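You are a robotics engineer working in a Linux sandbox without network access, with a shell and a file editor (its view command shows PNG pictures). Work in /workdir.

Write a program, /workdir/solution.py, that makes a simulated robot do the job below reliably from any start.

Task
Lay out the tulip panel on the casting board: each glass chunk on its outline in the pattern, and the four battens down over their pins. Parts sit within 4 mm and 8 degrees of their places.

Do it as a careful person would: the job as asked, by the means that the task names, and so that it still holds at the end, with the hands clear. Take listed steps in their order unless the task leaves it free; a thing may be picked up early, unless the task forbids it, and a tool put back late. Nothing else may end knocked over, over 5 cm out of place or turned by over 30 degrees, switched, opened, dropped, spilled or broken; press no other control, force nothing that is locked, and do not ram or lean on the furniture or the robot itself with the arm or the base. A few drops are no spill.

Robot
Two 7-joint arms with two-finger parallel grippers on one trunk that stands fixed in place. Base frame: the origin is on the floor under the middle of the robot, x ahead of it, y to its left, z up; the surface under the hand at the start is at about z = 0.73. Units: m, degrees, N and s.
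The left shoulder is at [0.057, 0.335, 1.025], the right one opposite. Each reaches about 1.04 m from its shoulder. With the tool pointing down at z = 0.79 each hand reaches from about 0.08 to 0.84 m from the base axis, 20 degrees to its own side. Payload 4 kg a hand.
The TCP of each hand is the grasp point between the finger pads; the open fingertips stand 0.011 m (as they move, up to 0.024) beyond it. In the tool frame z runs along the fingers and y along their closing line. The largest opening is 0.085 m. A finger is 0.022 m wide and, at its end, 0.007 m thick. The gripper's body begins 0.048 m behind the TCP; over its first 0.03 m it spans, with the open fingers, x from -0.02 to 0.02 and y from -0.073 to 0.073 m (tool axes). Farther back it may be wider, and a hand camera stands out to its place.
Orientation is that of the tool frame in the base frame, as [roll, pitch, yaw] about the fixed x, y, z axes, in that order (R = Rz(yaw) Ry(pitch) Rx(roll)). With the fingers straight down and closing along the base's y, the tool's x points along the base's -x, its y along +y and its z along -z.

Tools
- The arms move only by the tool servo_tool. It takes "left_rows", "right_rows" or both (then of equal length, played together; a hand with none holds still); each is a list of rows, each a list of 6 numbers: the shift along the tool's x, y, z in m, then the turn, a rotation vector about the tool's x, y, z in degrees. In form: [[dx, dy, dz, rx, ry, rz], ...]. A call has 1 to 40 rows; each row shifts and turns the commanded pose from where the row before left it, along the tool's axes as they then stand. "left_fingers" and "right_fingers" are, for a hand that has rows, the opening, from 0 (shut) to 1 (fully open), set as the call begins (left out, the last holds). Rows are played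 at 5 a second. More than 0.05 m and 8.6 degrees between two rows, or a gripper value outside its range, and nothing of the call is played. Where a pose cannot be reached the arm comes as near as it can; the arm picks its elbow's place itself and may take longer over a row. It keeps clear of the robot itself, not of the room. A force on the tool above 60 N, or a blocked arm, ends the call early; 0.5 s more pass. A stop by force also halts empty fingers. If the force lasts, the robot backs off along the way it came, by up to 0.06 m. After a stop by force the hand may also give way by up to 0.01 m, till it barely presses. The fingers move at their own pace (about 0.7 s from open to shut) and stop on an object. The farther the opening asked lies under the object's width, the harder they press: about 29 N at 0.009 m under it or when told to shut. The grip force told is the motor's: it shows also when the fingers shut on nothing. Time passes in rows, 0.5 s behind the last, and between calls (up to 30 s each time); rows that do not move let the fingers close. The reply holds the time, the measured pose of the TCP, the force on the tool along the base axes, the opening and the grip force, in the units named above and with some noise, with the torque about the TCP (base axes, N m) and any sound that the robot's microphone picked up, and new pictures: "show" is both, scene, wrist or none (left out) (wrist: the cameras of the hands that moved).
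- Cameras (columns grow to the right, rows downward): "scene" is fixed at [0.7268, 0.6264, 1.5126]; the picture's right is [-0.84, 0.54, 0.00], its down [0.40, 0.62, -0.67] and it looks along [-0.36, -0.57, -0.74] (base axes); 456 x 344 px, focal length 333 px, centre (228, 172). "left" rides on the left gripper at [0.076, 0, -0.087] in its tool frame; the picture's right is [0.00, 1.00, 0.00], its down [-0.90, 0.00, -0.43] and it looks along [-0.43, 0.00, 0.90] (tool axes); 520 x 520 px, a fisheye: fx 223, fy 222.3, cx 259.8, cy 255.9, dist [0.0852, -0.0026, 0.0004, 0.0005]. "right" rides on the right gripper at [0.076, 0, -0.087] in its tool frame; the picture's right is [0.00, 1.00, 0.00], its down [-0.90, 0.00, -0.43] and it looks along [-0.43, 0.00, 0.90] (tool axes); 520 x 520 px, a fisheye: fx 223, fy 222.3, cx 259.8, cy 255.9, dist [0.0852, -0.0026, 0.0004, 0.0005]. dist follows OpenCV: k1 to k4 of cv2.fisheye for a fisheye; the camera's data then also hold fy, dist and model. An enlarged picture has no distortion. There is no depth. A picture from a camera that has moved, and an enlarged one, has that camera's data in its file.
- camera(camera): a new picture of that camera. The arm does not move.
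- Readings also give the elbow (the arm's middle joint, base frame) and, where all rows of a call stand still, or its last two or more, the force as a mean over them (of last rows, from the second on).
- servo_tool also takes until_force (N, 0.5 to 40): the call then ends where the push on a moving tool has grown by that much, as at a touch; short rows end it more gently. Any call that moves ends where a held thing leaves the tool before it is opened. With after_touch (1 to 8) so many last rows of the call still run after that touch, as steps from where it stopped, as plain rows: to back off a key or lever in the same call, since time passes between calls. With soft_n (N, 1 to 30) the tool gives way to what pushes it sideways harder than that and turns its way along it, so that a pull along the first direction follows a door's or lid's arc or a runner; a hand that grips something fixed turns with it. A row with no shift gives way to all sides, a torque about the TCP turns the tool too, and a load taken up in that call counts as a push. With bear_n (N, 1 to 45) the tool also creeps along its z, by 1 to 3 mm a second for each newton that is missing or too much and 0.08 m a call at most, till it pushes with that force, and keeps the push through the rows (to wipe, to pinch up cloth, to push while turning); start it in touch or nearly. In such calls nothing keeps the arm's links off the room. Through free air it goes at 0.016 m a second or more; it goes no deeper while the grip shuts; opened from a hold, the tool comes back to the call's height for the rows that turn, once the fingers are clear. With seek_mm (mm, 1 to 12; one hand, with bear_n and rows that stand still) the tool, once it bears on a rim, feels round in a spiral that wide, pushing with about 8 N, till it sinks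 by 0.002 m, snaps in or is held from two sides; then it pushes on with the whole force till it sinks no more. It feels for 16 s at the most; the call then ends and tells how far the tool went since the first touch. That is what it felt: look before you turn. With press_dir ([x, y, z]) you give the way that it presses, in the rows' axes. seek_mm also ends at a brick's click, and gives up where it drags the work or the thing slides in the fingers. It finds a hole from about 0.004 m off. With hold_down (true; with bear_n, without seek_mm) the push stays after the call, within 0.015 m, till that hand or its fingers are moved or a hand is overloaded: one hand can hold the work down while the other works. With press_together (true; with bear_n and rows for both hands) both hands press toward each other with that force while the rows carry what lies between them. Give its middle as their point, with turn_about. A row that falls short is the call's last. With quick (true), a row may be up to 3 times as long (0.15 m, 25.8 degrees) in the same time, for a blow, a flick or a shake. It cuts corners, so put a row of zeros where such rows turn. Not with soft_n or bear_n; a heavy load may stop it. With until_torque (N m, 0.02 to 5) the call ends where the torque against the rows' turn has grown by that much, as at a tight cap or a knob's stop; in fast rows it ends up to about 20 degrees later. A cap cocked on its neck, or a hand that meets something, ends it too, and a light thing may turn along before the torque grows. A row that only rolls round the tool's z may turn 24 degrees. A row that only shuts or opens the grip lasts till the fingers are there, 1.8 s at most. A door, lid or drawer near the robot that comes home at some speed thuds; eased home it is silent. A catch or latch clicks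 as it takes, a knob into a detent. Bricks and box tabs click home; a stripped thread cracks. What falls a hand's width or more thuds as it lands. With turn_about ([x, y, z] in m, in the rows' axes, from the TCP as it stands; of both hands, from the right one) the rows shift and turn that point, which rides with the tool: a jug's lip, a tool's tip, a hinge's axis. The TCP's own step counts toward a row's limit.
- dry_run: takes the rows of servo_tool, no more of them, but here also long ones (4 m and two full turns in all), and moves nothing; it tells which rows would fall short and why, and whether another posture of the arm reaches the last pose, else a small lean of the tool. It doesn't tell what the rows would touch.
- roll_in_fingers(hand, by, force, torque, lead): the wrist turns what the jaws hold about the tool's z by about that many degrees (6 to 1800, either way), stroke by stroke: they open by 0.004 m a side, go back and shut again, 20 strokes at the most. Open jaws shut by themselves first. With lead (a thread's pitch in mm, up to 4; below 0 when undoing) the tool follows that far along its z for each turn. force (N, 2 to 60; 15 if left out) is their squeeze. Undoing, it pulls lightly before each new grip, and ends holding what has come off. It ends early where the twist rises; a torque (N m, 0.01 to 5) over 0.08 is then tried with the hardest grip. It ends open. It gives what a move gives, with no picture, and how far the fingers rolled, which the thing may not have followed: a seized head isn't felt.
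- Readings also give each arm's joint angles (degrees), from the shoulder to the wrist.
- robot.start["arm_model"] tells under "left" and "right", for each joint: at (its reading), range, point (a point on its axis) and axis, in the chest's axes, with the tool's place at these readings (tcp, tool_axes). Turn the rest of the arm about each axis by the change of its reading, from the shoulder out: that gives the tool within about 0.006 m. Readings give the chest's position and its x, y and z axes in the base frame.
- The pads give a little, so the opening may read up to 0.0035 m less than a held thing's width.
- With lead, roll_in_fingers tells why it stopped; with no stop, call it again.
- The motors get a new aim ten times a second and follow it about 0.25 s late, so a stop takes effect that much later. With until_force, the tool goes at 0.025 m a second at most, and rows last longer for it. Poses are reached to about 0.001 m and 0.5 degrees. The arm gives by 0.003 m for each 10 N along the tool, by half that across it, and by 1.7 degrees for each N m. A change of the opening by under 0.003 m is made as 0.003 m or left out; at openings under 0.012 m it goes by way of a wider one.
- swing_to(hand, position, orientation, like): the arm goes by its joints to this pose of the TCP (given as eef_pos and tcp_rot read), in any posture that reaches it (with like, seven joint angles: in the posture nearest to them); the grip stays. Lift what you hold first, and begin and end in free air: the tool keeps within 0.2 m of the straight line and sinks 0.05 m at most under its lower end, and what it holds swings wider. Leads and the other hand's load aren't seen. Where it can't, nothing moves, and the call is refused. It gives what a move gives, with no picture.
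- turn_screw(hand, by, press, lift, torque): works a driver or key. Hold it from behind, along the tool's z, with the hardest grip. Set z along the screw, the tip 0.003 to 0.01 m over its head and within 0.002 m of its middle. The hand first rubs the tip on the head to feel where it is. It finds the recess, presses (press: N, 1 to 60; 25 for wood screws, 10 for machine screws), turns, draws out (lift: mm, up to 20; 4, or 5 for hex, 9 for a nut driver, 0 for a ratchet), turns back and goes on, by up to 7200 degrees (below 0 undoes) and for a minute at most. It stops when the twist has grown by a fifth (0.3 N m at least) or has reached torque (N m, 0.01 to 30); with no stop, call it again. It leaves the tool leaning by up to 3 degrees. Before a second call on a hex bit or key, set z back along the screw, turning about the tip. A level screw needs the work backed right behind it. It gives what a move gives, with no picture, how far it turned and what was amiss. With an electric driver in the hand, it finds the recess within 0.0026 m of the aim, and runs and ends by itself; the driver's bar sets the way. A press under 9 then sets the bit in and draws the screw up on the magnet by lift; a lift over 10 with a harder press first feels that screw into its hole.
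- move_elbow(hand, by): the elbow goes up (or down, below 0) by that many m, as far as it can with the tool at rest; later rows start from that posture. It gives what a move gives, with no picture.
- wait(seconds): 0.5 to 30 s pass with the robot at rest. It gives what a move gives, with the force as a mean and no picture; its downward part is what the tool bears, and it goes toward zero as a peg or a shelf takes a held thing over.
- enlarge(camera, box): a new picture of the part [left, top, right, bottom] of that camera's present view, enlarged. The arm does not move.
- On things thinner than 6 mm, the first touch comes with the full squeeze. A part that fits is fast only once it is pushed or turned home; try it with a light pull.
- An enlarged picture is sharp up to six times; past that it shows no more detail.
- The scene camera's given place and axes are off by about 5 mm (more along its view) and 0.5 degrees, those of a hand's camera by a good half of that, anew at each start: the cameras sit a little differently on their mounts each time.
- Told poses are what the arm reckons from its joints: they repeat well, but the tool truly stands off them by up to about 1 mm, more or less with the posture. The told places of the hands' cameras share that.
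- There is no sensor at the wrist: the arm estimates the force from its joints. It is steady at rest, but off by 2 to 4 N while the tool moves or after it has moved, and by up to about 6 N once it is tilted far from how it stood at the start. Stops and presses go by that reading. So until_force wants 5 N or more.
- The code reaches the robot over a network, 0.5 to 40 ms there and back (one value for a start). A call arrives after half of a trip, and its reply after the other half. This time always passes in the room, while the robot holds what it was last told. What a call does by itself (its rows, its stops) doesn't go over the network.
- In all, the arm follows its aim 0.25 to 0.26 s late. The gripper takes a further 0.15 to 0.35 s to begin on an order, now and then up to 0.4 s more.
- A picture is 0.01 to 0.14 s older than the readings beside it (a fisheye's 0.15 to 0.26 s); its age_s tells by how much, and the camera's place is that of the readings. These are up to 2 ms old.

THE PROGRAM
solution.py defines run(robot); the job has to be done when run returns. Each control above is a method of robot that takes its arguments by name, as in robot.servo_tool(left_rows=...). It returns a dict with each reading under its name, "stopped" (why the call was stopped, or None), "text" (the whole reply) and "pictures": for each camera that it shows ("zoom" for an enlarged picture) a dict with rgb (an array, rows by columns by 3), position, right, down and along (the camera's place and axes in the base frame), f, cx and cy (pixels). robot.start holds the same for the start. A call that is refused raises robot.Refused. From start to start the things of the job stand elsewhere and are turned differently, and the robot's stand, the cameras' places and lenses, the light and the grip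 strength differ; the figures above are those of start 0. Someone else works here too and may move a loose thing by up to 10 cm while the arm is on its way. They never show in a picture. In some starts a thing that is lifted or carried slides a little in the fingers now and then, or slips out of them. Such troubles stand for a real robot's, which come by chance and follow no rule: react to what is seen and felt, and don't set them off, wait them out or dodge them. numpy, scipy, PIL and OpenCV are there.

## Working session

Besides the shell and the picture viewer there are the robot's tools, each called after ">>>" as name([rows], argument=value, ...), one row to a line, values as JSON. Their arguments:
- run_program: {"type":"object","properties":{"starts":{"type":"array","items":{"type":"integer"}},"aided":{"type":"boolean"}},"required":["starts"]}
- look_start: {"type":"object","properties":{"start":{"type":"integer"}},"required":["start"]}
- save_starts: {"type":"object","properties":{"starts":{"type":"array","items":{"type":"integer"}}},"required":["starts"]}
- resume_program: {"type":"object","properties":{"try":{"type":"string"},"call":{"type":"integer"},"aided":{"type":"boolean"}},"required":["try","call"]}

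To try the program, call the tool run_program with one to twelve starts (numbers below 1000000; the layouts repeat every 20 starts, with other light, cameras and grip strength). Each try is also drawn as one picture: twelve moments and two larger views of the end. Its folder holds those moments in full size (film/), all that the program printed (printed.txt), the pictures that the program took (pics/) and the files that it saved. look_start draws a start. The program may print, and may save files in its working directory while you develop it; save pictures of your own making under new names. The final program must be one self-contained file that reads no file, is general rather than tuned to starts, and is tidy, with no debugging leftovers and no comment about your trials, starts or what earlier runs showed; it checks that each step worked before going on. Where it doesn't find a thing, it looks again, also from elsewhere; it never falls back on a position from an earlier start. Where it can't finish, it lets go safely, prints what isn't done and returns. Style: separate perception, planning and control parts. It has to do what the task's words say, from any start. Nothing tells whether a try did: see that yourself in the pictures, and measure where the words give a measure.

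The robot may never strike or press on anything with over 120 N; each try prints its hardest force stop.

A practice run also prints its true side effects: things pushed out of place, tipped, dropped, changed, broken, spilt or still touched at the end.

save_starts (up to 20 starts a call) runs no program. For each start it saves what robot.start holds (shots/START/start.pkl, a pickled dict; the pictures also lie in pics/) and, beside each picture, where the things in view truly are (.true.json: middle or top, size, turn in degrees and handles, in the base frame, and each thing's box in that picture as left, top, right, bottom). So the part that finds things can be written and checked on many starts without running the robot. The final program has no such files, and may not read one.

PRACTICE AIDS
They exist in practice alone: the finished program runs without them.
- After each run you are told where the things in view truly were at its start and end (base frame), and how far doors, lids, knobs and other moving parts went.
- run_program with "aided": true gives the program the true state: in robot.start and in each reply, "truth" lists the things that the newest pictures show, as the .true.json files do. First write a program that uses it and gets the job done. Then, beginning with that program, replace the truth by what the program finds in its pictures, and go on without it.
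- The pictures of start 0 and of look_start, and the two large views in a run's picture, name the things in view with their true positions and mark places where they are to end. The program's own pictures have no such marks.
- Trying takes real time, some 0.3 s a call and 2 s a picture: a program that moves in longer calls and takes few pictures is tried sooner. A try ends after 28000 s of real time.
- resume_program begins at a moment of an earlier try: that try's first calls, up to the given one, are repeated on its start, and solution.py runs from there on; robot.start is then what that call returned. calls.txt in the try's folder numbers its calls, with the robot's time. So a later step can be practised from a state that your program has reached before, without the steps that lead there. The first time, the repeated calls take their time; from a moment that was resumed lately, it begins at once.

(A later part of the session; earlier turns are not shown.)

```bash
cd /workdir; cat src/a_model.py src/c_track.py src/d_motion.py
```

```text
"""Lay out the tulip panel: ten glass chunks on their outlines, then four battens over their pins.

The file has five parts: the shapes of the job, perception, planning, control, and the job itself.
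Lengths are in metres and angles in radians unless a name says otherwise. A pose is a 4 x 4 matrix;
most helpers also take stacks of poses or points.
"""
from contextlib import contextmanager
from dataclasses import dataclass, field, replace
from functools import cache, partial
from itertools import accumulate, permutations, product
from typing import NamedTuple

import cv2
import numpy as np
from scipy.optimize import least_squares
from scipy.spatial.transform import Rotation

MM = 0.001
DEG = np.pi / 180
UP = np.array([0.0, 0.0, 1.0])
HANDS = ("left", "right")


# ======================================================================================
# Shapes: poses, convex solids, the panel, its parts and the gripper
# ======================================================================================

def pose(position=(0, 0, 0), rotvec=(0, 0, 0)):
    """The pose, or stack of poses, with this origin and rotation vector."""
    position, rotvec = np.broadcast_arrays(np.asarray(position, float), np.asarray(rotvec, float))
    out = np.zeros(position.shape[:-1] + (4, 4))
    turn = Rotation.from_rotvec(rotvec.reshape(-1, 3).copy()).as_matrix()
    out[..., :3, :3] = turn.reshape(position.shape + (3,))
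    out[..., :3, 3] = position
    out[..., 3, 3] = 1
    return out


def frame(origin, x_axis, y_axis):
    """The pose whose x and y axes point (as nearly as they can) the given ways."""
    x_axis = unit(np.asarray(x_axis, float))
    z_axis = unit(np.cross(x_axis, y_axis))
    out = pose(origin)
    out[:3, :3] = np.column_stack([x_axis, np.cross(z_axis, x_axis), z_axis])
    return out


def inverse(poses):
    out = np.array(poses)
    out[..., :3, :3] = np.swapaxes(poses[..., :3, :3], -1, -2)
    out[..., :3, 3:] = -out[..., :3, :3] @ poses[..., :3, 3:]
    return out


def carry(poses, points):
    """Points (n, 3) given in a frame, or in each of a stack of frames, in the outer frame."""
    return points @ np.swapaxes(poses[..., :3, :3], -1, -2) + poses[..., None, :3, 3]


def shifted(poses, offset):
    """The poses moved by an offset along the outer frame's axes."""
    out = np.array(poses)
    out[..., :3, 3] += offset
    return out


def turned(poses, rotvec):
    """The poses turned where they stand, about the outer frame's axes."""
    out = pose(rotvec=rotvec) @ poses
    out[..., :3, 3] = poses[..., :3, 3]
    return out


def rotvec_of(poses):
    turn = poses[..., :3, :3]
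    return Rotation.from_matrix(turn.reshape(-1, 3, 3)).as_rotvec().reshape(turn.shape[:-1])


def angle_between(a, b):
    return np.linalg.norm(rotvec_of(inverse(a) @ b), axis=-1)


def yaw_of(poses):
    return np.arctan2(poses[..., 1, 0], poses[..., 0, 0])


def unit(vectors):
    return vectors / np.maximum(np.linalg.norm(vectors, axis=-1, keepdims=True), 1e-12)


def wrapped(angle):
    return (angle + np.pi) % (2 * np.pi) - np.pi


def at_height(points, z):
    return np.column_stack([points, np.full(len(points), z)])


def rectangle(length, width):
    return np.array([(-1, -1), (1, -1), (1, 1), (-1, 1)]) * (length / 2, width / 2)


def along_polygon(corners, spacing, trim=0.0):
    """Evenly spaced points on an anticlockwise polygon's sides, with the outward normals."""
    points, normals = [], []
    for a, b in zip(corners, np.roll(corners, -1, 0)):
        length = np.linalg.norm(b - a)
        way = (b - a) / length
        count = max(2, int((length - 2 * trim) / spacing) + 1)
        points.append(a + np.linspace(trim, length - trim, count)[:, None] * way)
        normals.append(np.tile([way[1], -way[0]], (count, 1)))
    return np.vstack(points), np.vstack(normals)


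class Prism:
    """A convex solid: an anticlockwise polygon drawn out along z from `low` to `high`.

    A `chamfer` (height, smaller polygon) takes off the top edges. The faces are numbered:
    bottom, top, sides, chamfers.
    """

    def __init__(self, outline, low, high, chamfer=None):
        self.outline = outline = np.asarray(outline, float)
        rings = [at_height(outline, low), at_height(outline, high)]
        if chamfer is not None:
            rings[1:] = at_height(outline, high - chamfer[0]), at_height(chamfer[1], high)
        n = len(outline)
        self.corners = np.vstack(rings)
        walls = [unit(np.cross(np.roll(lower, -1, 0) - lower, upper - lower))
                 for lower, upper in zip(rings, rings[1:])]
        self.normals = np.vstack([-UP, UP, *walls])
        self.offsets = (self.corners @ self.normals.T).max(0)
        edges = []  # Each as (corner, corner, face, face).
        for ring, i in product(range(len(rings)), range(n)):
            here, after, is_last = ring * n + i, ring * n + (i + 1) % n, ring == len(rings) - 1
            edges.append((here, after, 2 + here - n if ring else 0, 1 if is_last else 2 + here))
            if not is_last:
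                edges.append((after, after + n, 2 + here, 2 + after))
        self.edges = np.array(edges)
        # Planes that touch the edges keep distances from shrinking round sharp corners.
        bevels = unit(self.normals[self.edges[:, 2]] + self.normals[self.edges[:, 3]])
        self._planes = np.vstack([self.normals, bevels])
        self._reach = (self.corners @ self._planes.T).max(0)

    def distance(self, points):
        """How far the hull of the points (n, 3) lies outside; never more than the true gap."""
        return ((points @ self._planes.T).min(-2) - self._reach).max(-1)

    def edge_points(self, spacing):
        ends = self.corners[self.edges[:, :2]]
        return np.vstack([np.linspace(a, b, int(np.linalg.norm(b - a) / spacing) + 2)
                          for a, b in ends])

    def hides(self, eye, points, margin):
        """Which of the points lie behind or in the solid, grown by `margin`, seen from `eye`."""
        start = self._planes @ eye - self._reach - margin
        rate = (points - eye) @ self._planes.T
        crossing = -start / np.where(np.abs(rate) < 1e-12, 1e-12, rate)
        enters = np.where(rate < 0, crossing, 0).max(-1)
        leaves = np.where(rate >= 0, crossing, 1).min(-1)
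        return enters < leaves


def box(*ranges_mm):
    (x0, x1), (y0, y1), heights = np.array(ranges_mm) * MM
    return Prism([(x0, y0), (x1, y0), (x1, y1), (x0, y1)], *heights)


def gap(these, those):
    """The least distance between two lists of (solid, pose); the poses may be stacks."""
    least = 1.0
    for (a, a_lies), (b, b_lies) in product(these, those):
        b_in_a = inverse(a_lies) @ b_lies
        least = np.minimum(least, np.maximum(a.distance(carry(b_in_a, b.corners)),
                                             b.distance(carry(inverse(b_in_a), a.corners))))
    return least


def lowest(pieces):
    """The height of the lowest corner in a list of (solid, pose); the poses may be stacks."""
    return np.min([carry(lies, solid.corners)[..., 2].min(-1) for solid, lies in pieces], axis=0)


# The panel. The board's frame has its origin in the middle of the top face and the tulip upright
# along y. The outlines are in millimetres, in an order that leaves the fingers room beside each.
OUTLINES = {
    "blue": [(-102, 14), (-72, 32), (-72, 78), (-102, 78)],
    "pink": [(-31, 12), (-31, 48), (-57, 78), (-57, 24)],
    "orange": [(31, 12), (57, 24), (57, 78), (31, 48)],
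    "red": [(-16, 12), (16, 12), (16, 60), (0, 78), (-16, 60)],
    "yellow": [(88 + 17.5 * np.cos(a), 60 + 17.5 * np.sin(a))
               for a in np.arange(22.5, 360, 45) * DEG],
    "cream": [(-10, -78), (10, -62), (10, -3), (-10, -3)],
    "green": [(-25, -48), (-25, -18), (-70, 0), (-98, -2), (-80, -26)],
    "teal": [(25, -48), (76, -24), (92, 12), (66, 2), (25, -18)],
    "brown": [(-102, -78), (-28, -78), (-44, -55), (-102, -55)],
    "purple": [(28, -78), (102, -78), (102, -49), (54, -49)],
}
TABLE_Z = 0.73
TRAY_HEIGHT = 10 * MM
SLAB = box((-2000, 2000), (-2000, 2000), (-100, 0))
BOARD_HEIGHT, BOARD_BEVEL = 18 * MM, 0.75 * MM
BOARD = Prism(rectangle(288 * MM, 236 * MM), -BOARD_HEIGHT, 0)
PIN_HEIGHT = 16 * MM
PIN = Prism(rectangle(6 * MM, 6 * MM), 0, PIN_HEIGHT)
GLASS_HEIGHT, CHAMFER, TOP_SCALE = 22 * MM, 3 * MM, 0.88
MARK_SPACING = 3 * MM
BATTEN_WIDTH, BATTEN_HEIGHT, HOLE_RADIUS = 20 * MM, 24 * MM, 3.75 * MM


class Kind:
    """A sort of part. Its frame sits at its centre of mass, with z up as it lies on the board."""

    def __init__(self, name, colour, solid, places, symmetries=(), holes=()):
        self.name, self.colour, self.solid = name, colour, solid
        self.height = height = solid.offsets[:2].sum()
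        self.places = [shifted(place, UP * height / 2) for place in places]
        self.symmetries = pose(rotvec=[(0, 0, 0), *symmetries])
        self.holes = np.array(holes, float).reshape(-1, 3)
        self.is_batten = len(holes) > 0
        self.radius = np.linalg.norm(self.solid.corners, axis=1).max()
        sides = np.roll(solid.outline, -1, 0) - solid.outline
        self.lengthwise = unit(np.r_[max(sides, key=np.linalg.norm), 0])
        self.rests, self.marks = self._rests(), self._marks()

    def _rests(self):
        """The different ways in which the part can lie on a level floor at z = 0."""
        rests = []
        for normal, height in zip(self.solid.normals, self.solid.offsets):
            side = np.cross(normal, (1, 0.1, 0.01))
            rest = shifted(inverse(frame((0, 0, 0), side, np.cross(side, normal))), UP * height)
            stable = self.solid.distance(normal[None] * height) < 1e-6
            known = any((rest @ self.symmetries)[:, 2, :3].dot(other[2, :3]).max() > 0.999
                        for other in rests)
            if stable and height < 22 * MM and not known:
                rests.append(rest)
        return rests

    def _marks(self):
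        """Points on the edges and round the holes, with the edge's way and its two faces at each.

        Seen from outside, the first face lies to the right of the way.
        """
        marks = []
        for a, b, *faces in self.solid.edges:
            a, b = self.solid.corners[[a, b]]
            count = min(round(np.linalg.norm(b - a) / MARK_SPACING), 24)
            way = unit(np.cross(*self.solid.normals[faces[::-1]]))
            marks += [(a + (i + 0.5) / count * (b - a), way, faces) for i in range(count)]
        for hole, face, angle in product(self.holes, (0, 1), np.arange(12) * 30 * DEG):
            spoke = np.array([np.cos(angle), np.sin(angle), 0])
            marks.append((hole + spoke * HOLE_RADIUS + self.solid.normals[face] * self.height / 2,
                          np.cross(self.solid.normals[face], spoke), (face, face)))
        return [np.array(column) for column in zip(*marks)]

    def nearest_alike(self, lies, other):
        """Of the poses that look the same as `lies`, the one turned most like `other`."""
        alike = lies @ self.symmetries
        return alike[np.argmin(angle_between(alike, other))]

    def apart(self, a, b):
        """The distance and the angle between two poses of the part."""
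        return np.linalg.norm(a[:3, 3] - b[:3, 3]), angle_between(self.nearest_alike(a, b), b)

    def is_near(self, a, b, distance, angle):
        return bool((np.array(self.apart(a, b)) < (distance, angle)).all())

    def tilt(self, lies):
        return np.arccos(np.clip((lies @ self.symmetries)[:, 2, 2].max(), -1, 1))


def glass_kind(colour):
    outline = np.array(OUTLINES[colour], float)
    moments = cv2.moments(outline.astype(np.float32))
    centre = np.array([moments["m10"], moments["m01"]]) / moments["m00"]
    symmetries = [UP * a * DEG for a in range(45, 360, 45)] if colour == "yellow" else []
    outline = (outline - centre) * MM
    solid = Prism(outline, -GLASS_HEIGHT / 2, GLASS_HEIGHT / 2, (CHAMFER, outline * TOP_SCALE))
    return Kind(colour + " chunk", colour, solid, [pose([*centre * MM, 0])], symmetries)


def batten_kind(name, length, hole, middle, yaw):
    places = [pose(side * np.array([*middle, 0]), UP * yaw) for side in (1, -1)]
    solid = Prism(rectangle(length, BATTEN_WIDTH), -BATTEN_HEIGHT / 2, BATTEN_HEIGHT / 2)
    return Kind(name, "wood", solid, places, np.eye(3) * np.pi, [(-hole, 0, 0), (hole, 0, 0)])


CHUNKS = [glass_kind(colour) for colour in OUTLINES]
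BATTENS = [batten_kind("short batten", 172 * MM, 55 * MM, (122 * MM, 0), np.pi / 2),
           batten_kind("long batten", 264 * MM, 100 * MM, (0, 97 * MM), 0)]
PIN_FEET = np.vstack([carry(place, kind.holes) * (1, 1, 0)
                      for kind in BATTENS for place in kind.places])


def pins(board):
    return [(PIN, board @ pose(foot)) for foot in PIN_FEET]


# The gripper. A finger's frame sits on the inner edge of its tip; the rest is in the tool frame.
FULL_OPENING = 85.3 * MM
PAD_WIDTH, PAD_LENGTH = 22 * MM, 37 * MM
FINGER = [box((-11, 11), (0, 7.5), (-38, 0)), box((-8, 8), (7, 13.2), (-40, -5.8)),
          box((-15, 15), (0, 22), (-46, -39)), box((-19, 19), (-2, 38), (-74, -44))]
PALM = box((-20, 20), (-73, 73), (-100, -48))
WRIST = [box((-55, 38), (-40, 40), (-145, -82)), box((38, 101), (-18, 18), (-125, -80)),
         box((-46, 88), (-50, 50), (-180, -140)), box((-46, 46), (-46, 46), (-330, -180))]
CAMERA_ON_TOOL = frame((0.076, 0, -0.087), (0, 1, 0), (-0.902, 0, -0.431))


def tip_reach(opening):
    """How far the fingertips stand beyond the TCP: they swing on links."""
    link = 57.2 * MM
    return 24 * MM - link * (1 - np.sqrt(1 - (opening / 2 / link - 0.092) ** 2))


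def gripper(tools, openings, rest=(PALM, *WRIST)):
    """The hand as a list of (solid, pose), for one tool pose and opening or for stacks of them."""
    finger = pose(np.stack([0 * openings, openings / 2, tip_reach(openings)], -1))
    fingers = [tools @ finger, tools @ pose(rotvec=UP * np.pi) @ finger]
    return [*product(FINGER, fingers), *((solid, tools) for solid in rest)]


# ---- What is known of the table -------------------------------------------------------

@dataclass(eq=False)
class Part:
    """One of the panel's parts, where it was last known to lie, and whether it still does."""
    kind: Kind
    lies: np.ndarray = None
    is_there: bool = False
    tries: int = 0
    passed_over: int = 0

    @property
    def centre(self):
        return self.lies[:3, 3]


class Bench:
    """The board's pose and the parts' poses, kept up to date from pictures."""

    def __init__(self):
        self.board = pose()
        # Long parts are looked for first, since a piece of one may pass for a shorter part.
        self.parts = [Part(kind) for kind in BATTENS[::-1] + CHUNKS for _ in kind.places]
        self.level_spots = []  # Poses on the floor, off the board, where a part has lain flat.

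    def present(self, but=None):
        return [part for part in self.parts if part.is_there and part is not but]

    def others(self, part):
        return [(other.kind.solid, other.lies) for other in self.present(part)]

    def obstacles(self, part):
        """The other parts; one that was lost from sight may still be where it last lay."""
        return [(other.kind.solid, other.lies) for other in self.parts
                if other is not part and other.lies is not None]

    def homes(self, kind):
        return np.concatenate([self.board @ place @ kind.symmetries for place in kind.places])

    def is_home(self, part, distance, angle):
        return part.is_there and any(part.kind.is_near(part.lies, home, distance, angle)
                                     for home in self.board @ part.kind.places)

    def sight_board(self, guess, views, reaches, freedom=LEVEL, unsure=None):
        """The board's pose near a guess, or None. The parts on it help, but for the unsure one."""
        riders = [(part.kind, inverse(self.board) @ part.lies) for part in self.present(unsure)
                  if is_over(self.board, part.centre)]
        covers = [(unsure.kind.solid, unsure.lies)] if unsure and unsure.is_there else []
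        for view in views:
            view.board = guess
        return track_board(guess, views, riders, covers, reaches, freedom)

    def move_board(self, board):
        """Take a new pose of the board; what lies on it has moved with it."""
        for part in self.parts:
            if part.lies is not None and is_over(self.board, part.centre):
                part.lies = board @ inverse(self.board) @ part.lies
        self.board = board

    def shows_board_unmoved(self, view):
        board = self.sight_board(self.board, [view], NEAR_TRACK)
        return board is not None and np.linalg.norm(
            carry(board, PIN_FEET) - carry(self.board, PIN_FEET), axis=1).max() < 3 * MM

    def shows_unmoved(self, part, view):
        covers = self.others(part)
        lies = fit_part(part.kind, part.lies, [view], covers, FINE, LEVEL)
        return (part.kind.is_near(lies, part.lies, 3 * MM, 6 * DEG)
                and agreement(part.kind, lies, [view], covers) > THERE)

    def locate(self, part, views, centre, reach):
        """Take the part's likeliest pose within reach of the centre; gives its score."""
        covers = self.others(part)
        found = [find_part(part.kind, views, centre[:2] - reach, centre[:2] + reach, covers)]
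        if part.lies is not None and np.linalg.norm(part.centre - centre) < reach:
            found.append(settle(part.kind, part.lies, views, covers))
        score, lies = max(found, key=lambda item: item[0])
        self._take(part, score, lies)
        return score

    def revise(self, views, centre, reach, but=None):
        """Measure the parts near the centre anew, and look round for those that have moved."""
        near = [part for part in self.present(but) if np.linalg.norm(part.centre - centre) < reach
                and in_sight(part.kind, part.lies, views) > 1.5]
        for part in near:
            self._take(part, *settle(part.kind, part.lies, views, self.others(part)))
        for part in near:
            if not part.is_there:
                self.locate(part, views, part.centre, 0.1 + part.kind.radius)

    def _take(self, part, score, lies):
        part.is_there = score > THERE
        if part.is_there:
            part.lies = lies
            spot = pose(part.centre - UP * part.kind.height / 2, UP * yaw_of(lies))
            is_new = all(np.linalg.norm((spot - old)[:3, 3]) > 15 * MM for old in self.level_spots)
            if is_new and part.kind.tilt(lies) < DEG and not is_over(self.board, part.centre):
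                self.level_spots.append(spot)


# ======================================================================================
# Planning
# ======================================================================================

# ---- Ways for the arms ----------------------------------------------------------------

POINTING_DOWN = pose(rotvec=(0, np.pi, 0))
EASY_POSTURE = np.array([0, 25, 0, 90, 0, 65, 0]) * DEG
JOINT_MARGINS = np.array([5, 5, 5, 5, 5, 5, 6]) * DEG
LEAST_ELBOW_BEND, MOST_ELBOW_SWING = 22 * DEG, 85 * DEG


def heading_and_lean(tool):
    """Split a tool's orientation into a turn about the vertical and a lean that turns with it."""
    turn = Rotation.from_matrix((tool @ POINTING_DOWN.T)[:3, :3])
    heading = wrapped(2 * np.arctan2(*turn.as_quat()[2:]))
    return heading, (Rotation.from_rotvec(-UP * heading) * turn).as_rotvec()


def route(start, goal, step=35 * MM, long_way=False):
    """The tool's poses, row by row, on a straight way. A load level at both ends stays so."""
    (heading, lean), (goal_heading, goal_lean) = heading_and_lean(start), heading_and_lean(goal)
    twist = wrapped(goal_heading - heading)
    if long_way:
        twist -= np.copysign(2 * np.pi, twist)
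    shift = goal[:3, 3] - start[:3, 3]
    turn = abs(twist) + np.linalg.norm(goal_lean - lean)
    count = int(max(np.linalg.norm(shift) / step, turn / (8 * DEG))) + 1
    share = np.arange(1, count + 1)[:, None] / count
    return (pose(start[:3, 3] + share * shift, UP * (heading + share * twist))
            @ pose(rotvec=lean + share * (goal_lean - lean)) @ POINTING_DOWN)


def route_by(start, *legs):
    """The tool's poses along straight legs, each given as (goal, length of a row)."""
    starts = [start, *(goal for goal, _ in legs)]
    return np.concatenate([route(begin, *leg) for begin, leg in zip(starts, legs)])


def viewpoint(chain, target, heading, distance):
    """A tool pose in the arm's reach from which its camera looks straight at the target; or None.

    The tool is upright and has the given heading, as nearly as the arm allows.
    """
    sideways = unit(np.cross(UP, target - chain.shoulder))
    for lean, twist in product((0, 14, -14, 28, -28), (0, 25, -25)):
        tool = pose(rotvec=sideways * lean * DEG) @ pose(rotvec=UP * (heading + twist * DEG))
        tool = tool @ POINTING_DOWN
        tool = shifted(tool, target - carry(tool @ CAMERA_ON_TOOL, UP[None] * distance)[0])
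        if chain.posture_for(tool) is not None:
            return tool
    return None


class Chain:
    """An arm's joints, for foreseeing what the robot's controller will do with them."""

    def __init__(self, model, chest):
        self.modelled_at = np.radians(model["at"])
        self.points = carry(chest, np.array(model["point"]))
        self.axes = unit(np.array(model["axis"])) @ chest[:3, :3].T
        self.tool = chest @ frame(model["tcp"], *model["tool_axes"][:2])
        self.least, self.most = np.radians(model["range"]).T + [JOINT_MARGINS, -JOINT_MARGINS]
        self.least[3] = LEAST_ELBOW_BEND
        self.shoulder, elbow, wrist = self.points[1:6:2]
        self.hand_length = np.linalg.norm(self.tool[:3, 3] - wrist)
        self.arm_length = np.linalg.norm(elbow - self.shoulder) + np.linalg.norm(wrist - elbow)
        self.easy_tool = self.forward(EASY_POSTURE)[0]

    def forward(self, joints):
        """The tool's pose and its Jacobian."""
        turns = pose(rotvec=self.axes * (joints - self.modelled_at)[:, None])
        turns[:, :3, 3] = self.points - np.einsum("nij,nj->ni", turns[:, :3, :3], self.points)
        links = np.array(list(accumulate(turns, np.matmul)))
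        tool = links[-1] @ self.tool
        axes = np.einsum("nij,nj->ni", links[:, :3, :3], self.axes)
        points = np.einsum("nij,nj->ni", links[:, :3, :3], self.points) + links[:, :3, 3]
        return tool, np.hstack([np.cross(axes, tool[:3, 3] - points), axes]).T

    def follow(self, joints, path):
        """The posture after the path, by least joint motion; None where a joint would run out."""
        least, most = np.minimum(self.least, joints - DEG), np.maximum(self.most, joints + DEG)
        for goal in [*path, path[-1], path[-1]]:
            tool, jacobian = self.forward(joints)
            error = np.r_[goal[:3, 3] - tool[:3, 3], rotvec_of(goal @ inverse(tool))]
            joints = joints + np.linalg.pinv(jacobian) @ error
            if (joints < least).any() or (joints > most).any():
                return None
        return joints if np.linalg.norm(error) < 2 * MM else None

    def way_to(self, joints, start, goal):
        """The path of least strain, turning either way round, and the posture after it."""
        best = (np.inf, None, None)
        for long_way in (False, True):
            path = route(start, goal, long_way=long_way)
            ends = self.follow(joints, path) if len(path) * 2 * DEG < best[0] else None
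            if ends is not None and abs(ends[2]) < MOST_ELBOW_SWING:
                strain = len(path) * 2 * DEG + abs(ends[2]) + 0.2 * abs(ends[6])
                best = min(best, (strain, path, ends), key=lambda way: way[0])
        return best[1:]

    def may_reach(self, tools):
        """A quick test of the wrist's distance alone."""
        wrists = tools[..., :3, 3] - self.hand_length * tools[..., :3, 2]
        distance = np.linalg.norm(wrists - self.shoulder, axis=-1)
        return (distance > 0.3 * self.arm_length) & (distance < 0.98 * self.arm_length)

    def posture_for(self, *goals):
        """An easy posture at the last of the tool poses, by way of the others; or None."""
        joints = EASY_POSTURE if self.may_reach(np.array(goals)).all() else None
        for start, goal in zip([self.easy_tool, *goals], goals):
            if joints is not None:
                joints = self.way_to(joints, start, goal)[1]
        return joints
```

```bash
cd /workdir; cat src/b_view.py src/c_parts.py src/c_plate.py
```

```text
# ======================================================================================
# Perception
# ======================================================================================

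class View:
    """One picture, with its lens, its camera's place, and the solids of its hand and load."""

    def __init__(self, picture, camera, hand=(), load=()):
        self.rgb = picture["rgb"]
        self.focal = np.array([picture["f"], picture.get("fy", picture["f"])])
        self.bend = picture["dist"] if picture.get("model") == "fisheye" else None
        # The fisheye's centre is counted from the picture's corner, not from its first pixel.
        self.centre = np.array([picture["cx"], picture["cy"]]) - (0 if self.bend is None else 0.5)
        self.told = frame(picture["position"], picture["right"], picture["down"])
        self.camera, self.hand, self.load = camera, hand, load
        self.board = pose()  # Where the print lies, whose colours must not be taken for glass.
        self.cache = {}

    @property
    def pose(self):
        return self.told @ self.camera.mount

    @property
    def eye(self):
        return self.pose[:3, 3]

    def project(self, points):
        own = (points - self.eye) @ self.pose[:3, :3]
        if self.bend is None:
            return own[..., :2] / np.maximum(own[..., 2:], 1e-3) * self.focal + self.centre
        off = np.maximum(np.linalg.norm(own[..., :2], axis=-1, keepdims=True), 1e-9)
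        angle = np.arctan2(off, own[..., 2:])
        angle *= 1 + angle ** 2 * np.polyval(self.bend[::-1], angle ** 2)
        return own[..., :2] / off * angle * self.focal + self.centre

    def on_level(self, points, z):
        """Where the lines of sight to the points meet the height z."""
        rays = points - self.eye
        return self.eye + rays * (z - self.eye[2]) / np.minimum(rays[..., 2:], -1e-3)

    def pixel_size(self, point):
        return np.linalg.norm(point - self.eye) / self.focal[0]

    def shadow(self, points):
        """The mask of the convex hull of the points, as seen in this picture."""
        mask = np.zeros(self.rgb.shape[:2], np.uint8)
        pixels = np.clip(self.project(points), -2000, 2000)
        cv2.fillConvexPoly(mask, cv2.convexHull(np.round(pixels).astype(np.int32)), 1)
        return mask

    @property
    def clear(self):
        """1 where the picture shows the room; 0 on the hand and outside the lens's circle."""
        if "clear" not in self.cache:
            blocked = np.zeros(self.rgb.shape[:2], np.uint8)
            for solid, lies in self.hand:
                blocked |= self.shadow(carry(lies, solid.edge_points(10 * MM)))
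            rim = 2 * round(self.focal[0] / 150) + 1
            blocked = cv2.dilate(blocked, np.ones((rim, rim), np.uint8))
            if self.bend is not None:
                rows, columns = np.indices(blocked.shape)
                blocked |= np.hypot(columns - self.centre[0], rows - self.centre[1]) > 252
            self.cache["clear"] = 1 - blocked.astype(np.float32)
        return self.cache["clear"]

    def shows(self, points, covers=()):
        """Which of the points are in sight, and not behind the covers: (solid, pose) pairs."""
        shown = sample(self.clear, self.project(points)) > 0.99
        for solid, lies in covers:
            own = carry(inverse(lies), np.vstack([self.eye, points]))
            shown &= ~solid.hides(own[0], own[1:], 2 * MM)
        return shown


@dataclass
class Camera:
    """What is learnt about a camera: how far it sits off its told place, and its white."""
    mount: np.ndarray = field(default_factory=pose)
    white: np.ndarray = field(default_factory=lambda: np.ones(3))


def sample(image, pixels):
    """The image's values at sub-pixel places; zero outside it."""
    shape = pixels.shape[:-1] + image.shape[2:]
    if pixels.size == 0:
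        return np.zeros(shape, image.dtype)
    grid = pixels.reshape(-1, pixels.shape[-2] if pixels.ndim > 2 else 1, 2).astype(np.float32)
    return cv2.remap(image, grid, None, cv2.INTER_LINEAR).reshape(shape)


def level_grid(low, high, step, z):
    """The middles of the cells of a level map, as (rows along y, columns along x, 3)."""
    x, y = np.meshgrid(np.arange(low[0], high[0], step), np.arange(low[1], high[1], step))
    return np.dstack([x, y, np.full_like(x, z)])


# ---- Fitting poses to edges -----------------------------------------------------------

LINE_WIDTH = 1.8 * MM
FREE, UNTILTED = np.array([(1, 1, 1, 1, 1, 1), (1, 1, 1, 0, 0, 1)])
LEVEL, SLIDING = np.array([(1, 1, 0, 0, 0, 1), (1, 0, 1, 0, 0, 0)])
ROUGH, FINE = np.array([10, 6]) * MM, np.array([5, 3, 2]) * MM


class Edges(NamedTuple):
    """Where a view should show edges, and what was found there."""
    spots: np.ndarray
    across: np.ndarray  # The outward way, square to the edge and to the line of sight.
    trust: np.ndarray  # How well an edge can be expected to show, from 0 to 1.
    offset: np.ndarray  # How far across it was found.
    plain: np.ndarray  # How plainly, from 0 to 1.

    def hits(self, slack):
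        """How well each edge lies at its spot, given that the whole view may be a little off."""
        pull = self.across.T * self.trust * self.plain
        shift = np.linalg.solve(pull @ self.across + np.eye(3), pull @ self.offset)
        misses = self.offset - self.across @ unit(shift) * min(np.linalg.norm(shift), 1.2 * MM)
        return self.trust * self.plain * np.exp(-(misses / slack) ** 2)


def find_edges(view, spots, across, trust, reach, shade, dark_line=False):
    """Look across each spot for a drop in `shade`, a function of pixels, or for a dark line."""
    if len(spots) == 0:
        return Edges(spots, across, trust, trust, trust)
    step = max(0.6 * view.pixel_size(spots.mean(0)), reach / 12)
    side = max(2, round(LINE_WIDTH / step)) if dark_line else 2
    count = int(reach / step) + side + 3
    offsets = np.arange(-count, count + 1) * step
    pixels = view.project(spots[:, None] + offsets[:, None] * across[:, None])
    profile = cv2.GaussianBlur(shade(pixels), (7, 1), 1.1)
    inner, middle, outer = profile[:, :-2 * side], profile[:, side:-side], profile[:, 2 * side:]
    response = np.minimum(inner, outer) - middle if dark_line else inner - outer
    before, peak, after = response[:, :-2], response[:, 1:-1], response[:, 2:]
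    offsets = offsets[side + 1:-side - 1]
    nearness = np.maximum(1 - 0.4 * (offsets / reach) ** 2, 0)
    height = np.tanh(peak) * (peak >= np.maximum(before, after)) * nearness
    best = np.arange(len(spots)), height.argmax(1)
    bend = np.minimum(before - 2 * peak + after, -1e-9)[best]
    offset = offsets[best[1]] + step * np.clip((before - after)[best] / (2 * bend), -1, 1)
    is_clear = view.shows(spots + (offset + 4 * step)[:, None] * across)
    return Edges(spots, across, trust, offset, np.clip(height[best] / 0.7, 0, 1) ** 2 * is_clear)


def fit_pose(edges_of, lies, size, views, reaches, freedom, axes=np.eye(3)):
    """Move a thing till its edges lie on those in the pictures, looked for within each reach.

    `freedom` marks the shifts and turns, along the columns of `axes`, that are allowed. Besides,
    blur may swell or shrink the shape, and each view as a whole may be off by a little.
    """
    basis = np.kron(np.eye(2), axes) * freedom * np.repeat([1, 1 / size], 3)
    for reach in reaches:
        rows, offsets, weights = [], [], []
        for view, which in zip(views, np.eye(len(views))):
            spots, across, trust, offset, plain = edges_of(lies, view, reach)
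            motion = np.hstack([across, np.cross(spots - lies[:3, 3], across)]) @ basis
            rows.append(np.column_stack([motion, trust, np.kron(which, across)]))
            offsets.append(offset)
            weights.append(plain * trust * MM / max(view.pixel_size(lies[:3, 3]), 0.4 * MM))
        rows, offsets, weights = np.vstack(rows), np.hstack(offsets), np.hstack(weights)
        firmness = weights.sum() * (1 if reach > 3 * MM else 0.05) + 1
        damping = np.diag([0.05] * 6 + [firmness] * (rows.shape[1] - 6))
        change = np.zeros(rows.shape[1])
        for tolerance in reach * np.array([1, 0.5, 0.35, 0.25]):
            pull = rows.T * weights / (1 + ((rows @ change - offsets) / tolerance) ** 2)
            change = np.linalg.solve(pull @ rows + damping, pull @ offsets)
        change = basis @ change[:6]
        lies = turned(shifted(lies, change[:3]), change[3:])
    return lies


def checked_edges(edges_of, lies, view):
    """The edges found close to where they should be, and how well each lies there."""
    slack = 0.3 * MM + 1.2 * view.pixel_size(lies[:3, 3])
    edges = edges_of(lies, view, min(1.2 * MM + 1.5 * slack, FINE[0]))
    return edges, edges.hits(slack)


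# ---- What things are made of ----------------------------------------------------------

# Each material's hue (degrees), saturation and brightness, each with its spread; the spread of
# the brightness is a factor. A material may look more than one way.
GLASS_HUES = {"red": -4, "orange": 27, "brown": 29, "yellow": 47, "green": 100, "teal": 179,
              "blue": -143, "purple": -90}
GLASS_BRIGHTNESS = {"orange": 0.5, "yellow": 0.5, "brown": 0.24}
PRINT_COLOURS = {"red": (193, 98, 113), "pink": (218, 154, 184), "orange": (223, 152, 97),
                 "blue": (89, 135, 210), "yellow": (224, 203, 107), "green": (127, 182, 113),
                 "teal": (90, 186, 195), "cream": (228, 225, 219), "brown": (164, 127, 102),
                 "purple": (160, 128, 212)}
INK_SPREADS = (3, 0.06, 1.2)


def to_hsv(rgb):
    """Hue in degrees, and saturation and brightness from 0 to 1."""
    flat = np.asarray(rgb, np.float32).reshape(1, -1, 3) / 255
    return cv2.cvtColor(flat, cv2.COLOR_RGB2HSV).reshape(np.shape(rgb))


MATERIALS = [
    *((colour, hue, 3.5, saturation, spread, GLASS_BRIGHTNESS.get(colour, 0.31), 1.35)
      for colour, hue in GLASS_HUES.items() for saturation, spread in ((0.94, 0.07), (0.72, 0.14))),
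    ("pink", -17, 8, 0.46, 0.08, 0.52, 1.4),
    ("cream", 43, 4, 0.25, 0.07, 0.52, 1.4),
    ("wood", 35, 2.5, 0.42, 0.10, 0.64, 1.3),
    ("wood", 37, 2.5, 0.78, 0.15, 0.28, 1.5),
    ("grey", 0, 180, 0.01, 0.035, 0.6, 1.6),
    ("table", 148, 20, 0.23, 0.09, 0.35, 1.5),
    ("table", 135, 22, 0.5, 0.18, 0.14, 1.5),
    ("tray", 18, 10, 0.25, 0.12, 0.35, 1.35),
    ("tray", 28, 3.5, 0.55, 0.15, 0.24, 1.35),
]
COMMONNESS = {"grey": 2, "table": 4, "tray": 3}


def likelihood(shades, *material):
    """How well pixels, given as two chroma values and a brightness, suit a material."""
    hue, hue_spread, saturation, spread, brightness, factor = np.float32(material)
    a, b, seen = shades
    cos, sin = np.cos(np.radians(hue)), np.sin(np.radians(hue))
    noise = (0.006 + 0.004 / seen) ** 2
    along, across = noise + spread ** 2, noise + (saturation * np.radians(hue_spread)) ** 2
    miss = ((a * cos + b * sin - saturation) ** 2 / along + (b * cos - a * sin) ** 2 / across
            + (np.log(seen / brightness) / np.log(factor)) ** 2)
    return (1 + miss / 8) ** -5.5 / np.sqrt(along * across) / np.log(factor)


def material_maps(view):
    """For each material, how likely each pixel is to show it."""
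    if "materials" not in view.cache:
        rgb = cv2.GaussianBlur(view.rgb / view.camera.white, (0, 0), 0.7)
        hue, saturation, brightness = np.moveaxis(to_hsv(rgb), -1, 0)
        chroma = cv2.polarToCart(saturation, hue, angleInDegrees=True)
        shades = np.array([*chroma, brightness + 0.02])
        odds = {"other": np.full_like(hue, 0.15)}
        for name, *material in MATERIALS:
            odds[name] = odds.get(name, 0) + likelihood(shades, *material) * COMMONNESS.get(name, 1)
        for chunk in CHUNKS:
            outline = at_height(chunk.solid.outline * 1.25, -chunk.height / 2)
            printed = view.shadow(carry(view.board @ chunk.places[0], outline)) > 0
            ink = np.column_stack([to_hsv(PRINT_COLOURS[chunk.colour]), INK_SPREADS]).ravel()
            odds["other"][printed] += likelihood(shades[:, printed], *ink)
        # Glass seldom lies against wood or other glass, so those count little against it.
        plain = odds.pop("other") + odds.pop("grey") + odds.pop("table")
        tray = odds.pop("tray")
        rivals = sum(odds.values()) + tray
        maps = {name: own / (plain + own + 0.2 * (rivals - own)) for name, own in odds.items()}
        maps["wood"] *= np.clip(shades[2] / 0.65, 0, 1) ** 2 * odds["wood"] / (odds["wood"] + tray)
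        view.cache["materials"] = maps
    return view.cache["materials"]


def tint_map(view):
    """The picture with its brightness played down, so that shadows count less than colours."""
    if "tints" not in view.cache:
        rgb = cv2.GaussianBlur(view.rgb.astype(np.float32), (0, 0), 0.7)
        view.cache["tints"] = rgb - 0.6 * rgb.mean(2, keepdims=True)
    return view.cache["tints"]


# ---- The parts ------------------------------------------------------------------------

LEVELS = TABLE_Z + np.array([0, TRAY_HEIGHT, BOARD_HEIGHT])
MAP_STEP = 3 * MM
PLAINLY_THERE, THERE, RARITY = 0.55, 0.38, 0.05


def part_outline(kind, covers, lies, view):
    """The spots, outward ways and trust of the part's edges that this view should show."""
    eye = carry(inverse(lies), view.eye[None])[0]
    facing = (kind.solid.normals @ eye - kind.solid.offsets) / np.linalg.norm(eye)
    shown = np.clip(facing / 0.25, 0, 1)  # A face seen at a grazing angle is hard to make out.
    if kind.is_batten:  # Wood that looks upward is lit better, so all edges of the top show.
        shown *= np.clip(0.4 + 0.8 * kind.solid.normals @ lies[2, :3], 0.4, 1)
    points, ways, faces = kind.marks
    step = shown[faces[:, 0]] - shown[faces[:, 1]] * (faces[:, 0] != faces[:, 1])
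    across = unit(np.cross(ways, points - eye)) * np.sign(step)[:, None] @ lies[:3, :3].T
    spots = carry(lies, points)
    used = np.flatnonzero(np.abs(step) > 0.3)
    used = used[view.shows(spots[used], covers)]
    spots, trust = spots[used], step[used] ** 2
    if not kind.is_batten:  # The line printed round a chunk's place confuses edges near it.
        behind = view.on_level(spots, view.board[2, 3])
        own = carry(inverse(view.board @ kind.places[0]), behind) * (1, 1, 0)
        trust[kind.solid.distance(own[:, None]) < 2.5 * MM] *= 0.2
    return spots, across[used], trust


def part_edges(kind, covers, lies, view, reach):
    """A wide search for the part's edges goes by its material, a narrow one by its top's look."""
    material = partial(sample, material_maps(view)[kind.colour])
    tint = partial(sample, tint_map(view))

    def likeness(pixels):
        top = view.project(carry(lies, kind.marks[0][::3] * 0.5) + UP * 6 * MM)
        free_of_glare = top[material(top) >= 0.3 * material(top).max()]
        unlike = tint(pixels) - np.median(tint(free_of_glare), 0)
        return -1.6 * np.log(np.linalg.norm(unlike, axis=-1) + 10)

    shade = material if reach > FINE[0] else likeness
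    return find_edges(view, *part_outline(kind, covers, lies, view), reach, shade)


def fit_part(kind, lies, views, covers, *how):
    return fit_pose(partial(part_edges, kind, covers), lies, kind.radius, views, *how)


def colour_match(kind, lies, views, covers):
    """How much more of the part's material lies just within its edges than just outside them."""
    total, count = 0, 5
    for view in views:
        spots, across, trust = part_outline(kind, covers, lies, view)
        probes = spots[:, None] + np.array([[-4], [-2], [2], [4]]) * MM * across[:, None]
        material = sample(material_maps(view)[kind.colour], view.project(probes))
        total += trust @ material @ (0.5, 0.5, -0.5, -0.5)
        count += trust.sum()
    return total / count


def agreement(kind, lies, views, covers):
    """How well the pictures show the part at this pose: from 0 (not at all) to about 1."""
    totals, counts = np.zeros(2), np.array([4.0, 2.0])
    for view in views:
        edges, hits = checked_edges(partial(part_edges, kind, covers), lies, view)
        off_holes = carry(inverse(lies), edges.spots)[:, None, :2] - kind.holes[:, :2]
        on_hole = (np.linalg.norm(off_holes, axis=-1) < 1.1 * HOLE_RADIUS).any(1)
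        totals += np.bincount(on_hole, hits, 2)
        counts += np.bincount(on_hole, edges.trust, 2)
    score = totals[0] / counts[0]
    # The holes tell a batten's top from its side.
    score += 0.4 * (totals[1] - 0.4 * score * (counts[1] - 2)) / counts[1]
    return score * np.clip(colour_match(kind, lies, views, covers) / 0.45, 0, 1)


def is_over(board, point):
    return BOARD.distance(carry(inverse(board), point[None]) * (1, 1, 0)) < MM


def laid_flat(kind, lies, levels):
    """The part laid on its lowest face, on the nearest of the levels."""
    downward = kind.solid.normals @ lies[:3, :3].T
    face = downward[:, 2].argmin()
    heights = levels + kind.solid.offsets[face]
    height = heights[np.abs(heights - lies[2, 3]).argmin()]
    return shifted(turned(lies, np.cross(downward[face], -UP)), UP * (height - lies[2, 3]))


def in_sight(kind, lies, views):
    """How many of the views take in the part; one that shows a share of it counts by that share."""
    return sum(view.shows(carry(lies, kind.marks[0])).mean() for view in views)


def settle(kind, lies, views, covers):
    """The part's likeliest pose near a rough one, with its score: flat, or else propped up."""
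    levels = LEVELS[2:] if is_over(views[0].board, lies[:3, 3]) else LEVELS[:2]
    flat = fit_part(kind, laid_flat(kind, lies, levels), views, covers, FINE, LEVEL)
    free = fit_part(kind, lies, views, covers, np.r_[ROUGH, FINE[0], FINE], FREE)
    found = [(agreement(kind, flat, views, covers), flat)]
    flat = laid_flat(kind, free, levels)
    lifts = (carry(free, kind.solid.corners) - carry(flat, kind.solid.corners))[:, 2]
    if np.ptp(lifts) < 6 * MM and np.abs(lifts.mean()) < 5 * MM:
        flat = fit_part(kind, flat, views, covers, FINE[1:], LEVEL)
        found.append((agreement(kind, flat, views, covers), flat))
    elif gap([(kind.solid, free)], [(BOARD, views[0].board), (SLAB, pose(UP * TABLE_Z))]) > -4 * MM:
        drop = min(levels - lowest([(kind.solid, free)]), key=abs)
        is_on_floor = abs(drop) < 4 * MM
        found.append((agreement(kind, free, views, covers) - RARITY * (1 if is_on_floor else 3),
                      shifted(free, UP * drop * is_on_floor)))
    score, lies = max(found, key=lambda item: item[0])
    score *= min(in_sight(kind, lies, views), 1)
    return score - RARITY * (1 - np.cos(kind.tilt(lies))), lies


def is_held_as_meant(kind, view):
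    """Whether the load shows about as well where it should be as anywhere else along the jaws."""
    (_, lies), = view.load
    along, shifts = unit(np.cross(view.pose[:3, 0], UP)), np.arange(-50, 51) * 2 * MM
    scores = np.array([agreement(kind, other, [view], ()) + colour_match(kind, other, [view], ())
                       for other in pose(shifts[:, None] * along) @ lies])
    return scores[np.abs(shifts) < 11 * MM].max() > scores.max() - 0.15


def slide_in_hand(kind, view):
    """How far a held batten has slid along its length, in its own frame, if that shows plainly."""
    (_, lies), = view.load
    fitted = fit_part(kind, lies, [view], (), np.r_[FINE[0], FINE], SLIDING, lies[:3, :3])
    slide = (inverse(lies) @ fitted)[0, 3]
    is_plain = agreement(kind, fitted, [view], ()) > THERE and abs(slide) > 1.5 * MM
    return np.array([slide * is_plain, 0, 0])


def material_from_above(kind, views, grid, covers):
    """A map of how likely the cells of a level grid are to be of the part's material."""
    total, count = np.zeros((2, *grid.shape[:2]), np.float32)
    for view in views:
        pixels = view.project(grid)
        clear = sample(view.clear, pixels)
        total += sample(material_maps(view)[kind.colour], pixels) * clear
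        count += clear
    for solid, lies in covers:
        corners = (carry(lies, solid.corners) - grid[0, 0])[:, :2] / MAP_STEP
        hull = cv2.convexHull(np.round(corners).astype(np.int32))
        cv2.polylines(cv2.fillConvexPoly(total, hull, 0), [hull], True, 0, 3)
    return total / (count + 0.7)


def part_guesses(kind, views, low, high, floor, covers):
    """Rough poses: where a map of the part's material looks like one of its footprints."""
    grid = level_grid(low, high, MAP_STEP, floor + 11 * MM)
    seen = material_from_above(kind, views, grid, covers)
    dense = cv2.blur(seen, (5, 5))
    if dense.max() < 0.2:
        return []
    half = int(kind.radius / MAP_STEP) + 5
    left, top, width, height = cv2.boundingRect(np.uint8(dense > 0.55 * dense.max()))
    grid = grid[top:top + height, left:left + width]
    seen = np.pad(seen, half)[top:top + height + 2 * half, left:left + width + 2 * half]
    guesses = []
    for rest in kind.rests:
        found = []
        for yaw in np.arange(0, 180 if kind.is_batten else 360, 3 if kind.is_batten else 12) * DEG:
            lies = pose(rotvec=UP * yaw) @ rest
            corners = carry(lies, kind.solid.corners)[:, :2] / MAP_STEP + half
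            inside = np.zeros((2 * half + 1,) * 2, np.float32)
            hull = cv2.convexHull(np.round(corners * 8).astype(np.int32))
            cv2.fillConvexPoly(inside, hull, 1, shift=3)
            ring = cv2.dilate(inside, np.ones((9, 9))) - cv2.dilate(inside, np.ones((3, 3)))
            match = cv2.matchTemplate(seen, inside / inside.sum() - ring / ring.sum(), cv2.TM_CCORR)
            for _ in range(3):
                row, column = np.unravel_index(match.argmax(), match.shape)
                found.append((match[row, column], shifted(lies, [*grid[row, column, :2], floor])))
                match[max(0, row - 10):row + 11, max(0, column - 10):column + 11] = -1
        guesses += distinct(kind, found, 20 * MM, 60 * DEG)
    return [lies for match, lies in guesses if match > 0.1]


def distinct(kind, scored, distance, angle):
    """The (score, pose) pairs, best first, without those that are near a better one."""
    kept = []
    for value, lies in sorted(scored, key=lambda item: -item[0]):
        if all(np.linalg.norm(lies[:3, 3] - other[:3, 3]) > distance
               or kind.apart(lies, other)[1] > angle for _, other in kept):
            kept.append((value, lies))
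        if len(kept) == 6:
            break
    return kept


def find_part(kind, views, low, high, covers):
    """The part's likeliest pose within the bounds, with its score; it may lie on other parts."""
    found = [(0, None)]
    for floor in LEVELS[1] - 2 * MM, LEVELS[2] + 14 * MM:
        if max(score for score, _ in found) < PLAINLY_THERE:
            rough = [fit_part(kind, lies, views, covers, ROUGH, UNTILTED)
                     for lies in part_guesses(kind, views, low, high, floor, covers)]
            rough = [(colour_match(kind, lies, views, covers), lies) for lies in rough]
            found += [settle(kind, lies, views, covers)
                      for match, lies in distinct(kind, rough, 3 * MM, 10 * DEG) if match > 0.15]
    return max(found, key=lambda item: item[0])


# ---- The casting board ----------------------------------------------------------------

WORK_AREA = np.array([(0.12, -0.80), (0.95, 0.70)])
NEAR_TRACK, WIDE_TRACK = np.array([5, 3, 2, 1.2]) * MM, np.array([12, 8, 4, 2, 1.2, 1.2]) * MM


def search_board(view):
    """The rough pose of the board, from matching its print in all turns."""
    step = 4 * MM

    def features(rgb):
        rgb = cv2.GaussianBlur(rgb.astype(np.float32), (0, 0), 1.0) + 10
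        total = rgb.sum(2)
        return np.dstack([(rgb[..., 0] - rgb[..., 1]) / total, (rgb[..., 2] - rgb[..., 1]) / total,
                          0.08 * np.log(total)])

    grid = level_grid(*WORK_AREA, step, TABLE_Z + BOARD_HEIGHT)
    seen = features(sample(view.rgb, view.project(grid)))
    half = 30
    best = (-1.0, None)
    for yaw in np.arange(0, 360, 5) * DEG:
        drawn = np.full((2 * half + 1, 2 * half + 1, 3), 222, np.uint8)
        for colour, outline in OUTLINES.items():
            corners = carry(pose(rotvec=UP * yaw), at_height(outline, 0))[:, :2] * MM / step + half
            cv2.fillConvexPoly(drawn, np.round(corners * 16).astype(np.int32),
                               PRINT_COLOURS[colour], cv2.LINE_AA, 4)
        match = cv2.matchTemplate(seen, features(drawn)[3:-3, 3:-3], cv2.TM_CCOEFF_NORMED)
        row, column = np.unravel_index(match.argmax(), match.shape)
        if match[row, column] > best[0]:
            best = (match[row, column], pose(grid[row + half - 3, column + half - 3], UP * yaw))
    return best[1]


def board_marks():
    """Points on the printed lines and on the rim of the board, with their outward normals."""
    printed = [along_polygon(np.array(o) * MM, 5 * MM, 3.5 * MM) for o in OUTLINES.values()]
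    rim = along_polygon(BOARD.outline - np.sign(BOARD.outline) * BOARD_BEVEL, 5 * MM, 8 * MM)
    points, normals = (at_height(np.vstack([m[k] for m in printed + [rim]]), 0) for k in (0, 1))
    return points, normals, np.arange(len(points)) >= len(points) - len(rim[0])


MARK_POINTS, MARK_NORMALS, MARK_ON_RIM = board_marks()


def board_edges(riders, covers, board, view, reach):
    """The board's print and far rims, and the edges of its riders: (kind, pose on it) pairs."""
    solids, covers = [(kind.solid, board @ lies) for kind, lies in riders], [*covers, *view.load]
    spots, normals = carry(board, MARK_POINTS), MARK_NORMALS @ board[:3, :3].T
    rays = unit(spots - view.eye)
    usable = view.shows(spots, [*solids, *covers, *pins(board)]) & (rays[:, 2] < -0.45)
    across = unit(np.cross(rays, np.cross(UP, normals)))
    on_far_rim = MARK_ON_RIM & ((rays * normals).sum(1) > 0)

    def brightness(pixels):
        return 2 * np.log(sample(view.rgb, pixels).max(-1) + np.float32(20))

    trust = np.ones(len(spots))
    found = [find_edges(view, spots[used], across[used], trust[used], reach, brightness, is_line)
             for used, is_line in ((usable & ~MARK_ON_RIM, True), (usable & on_far_rim, False))]
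    for i, (kind, lies) in enumerate(riders):
        edges = part_edges(kind, [*solids[:i], *solids[i + 1:], *covers], board @ lies, view, reach)
        found.append(edges._replace(trust=0.3 * edges.trust))
    return Edges(*map(np.concatenate, zip(*found)))


def track_board(board, views, riders, covers, reaches, freedom=LEVEL):
    """The board's pose, from a guess that is within the first reach; or None."""
    edges_of = partial(board_edges, riders, covers)
    board = fit_pose(edges_of, board, 0.1, views, reaches, freedom)
    checks = [checked_edges(edges_of, board, view) for view in views]
    is_seen = all(hits.sum() > 0.4 * (edges.trust.sum() + 10) for edges, hits in checks)
    return board if is_seen else None


def paper_white(view, board):
    """The colour of the bare paper in this view, scaled to a mean of 1."""
    spots = carry(board, along_polygon(rectangle(0.226, 0.176), 5 * MM)[0] @ np.eye(2, 3))
    colours = sample(view.rgb, view.project(spots[view.shows(spots)])).astype(float)
    white = np.median(colours / np.maximum(colours.mean(1, keepdims=True), 1), axis=0)
    return white / white.mean()


def fit_mount(views, boards):
    """The camera's error on its mount and the board's pose, from sightings in several postures.

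    Gives None if the sightings don't agree.
    """
    in_camera = np.array([inverse(view.pose) @ board for view, board in zip(views, boards)])
    told = np.array([view.told for view in views])

    def unpack(x):
        board = pose([*boards[0][:2, 3] + x[6:8] * MM, TABLE_Z + BOARD_HEIGHT + x[8] * MM],
                     UP * (yaw_of(boards[0]) + x[9] * DEG))
        return pose(x[:3] * MM, x[3:6] * DEG), board

    def misses(x):
        mount, board = unpack(x)
        error = inverse(told @ mount) @ board @ inverse(in_camera)
        return np.r_[error[:, :3, 3].ravel() / (0.4 * MM), rotvec_of(error).ravel() / (0.1 * DEG),
                     x[:3] / 3, x[3:6] / 0.4, x[8] / 0.7]

    fit = least_squares(misses, np.zeros(10), loss="soft_l1", f_scale=2)
    return unpack(fit.x) if np.abs(fit.fun).max() < 8 else None
```

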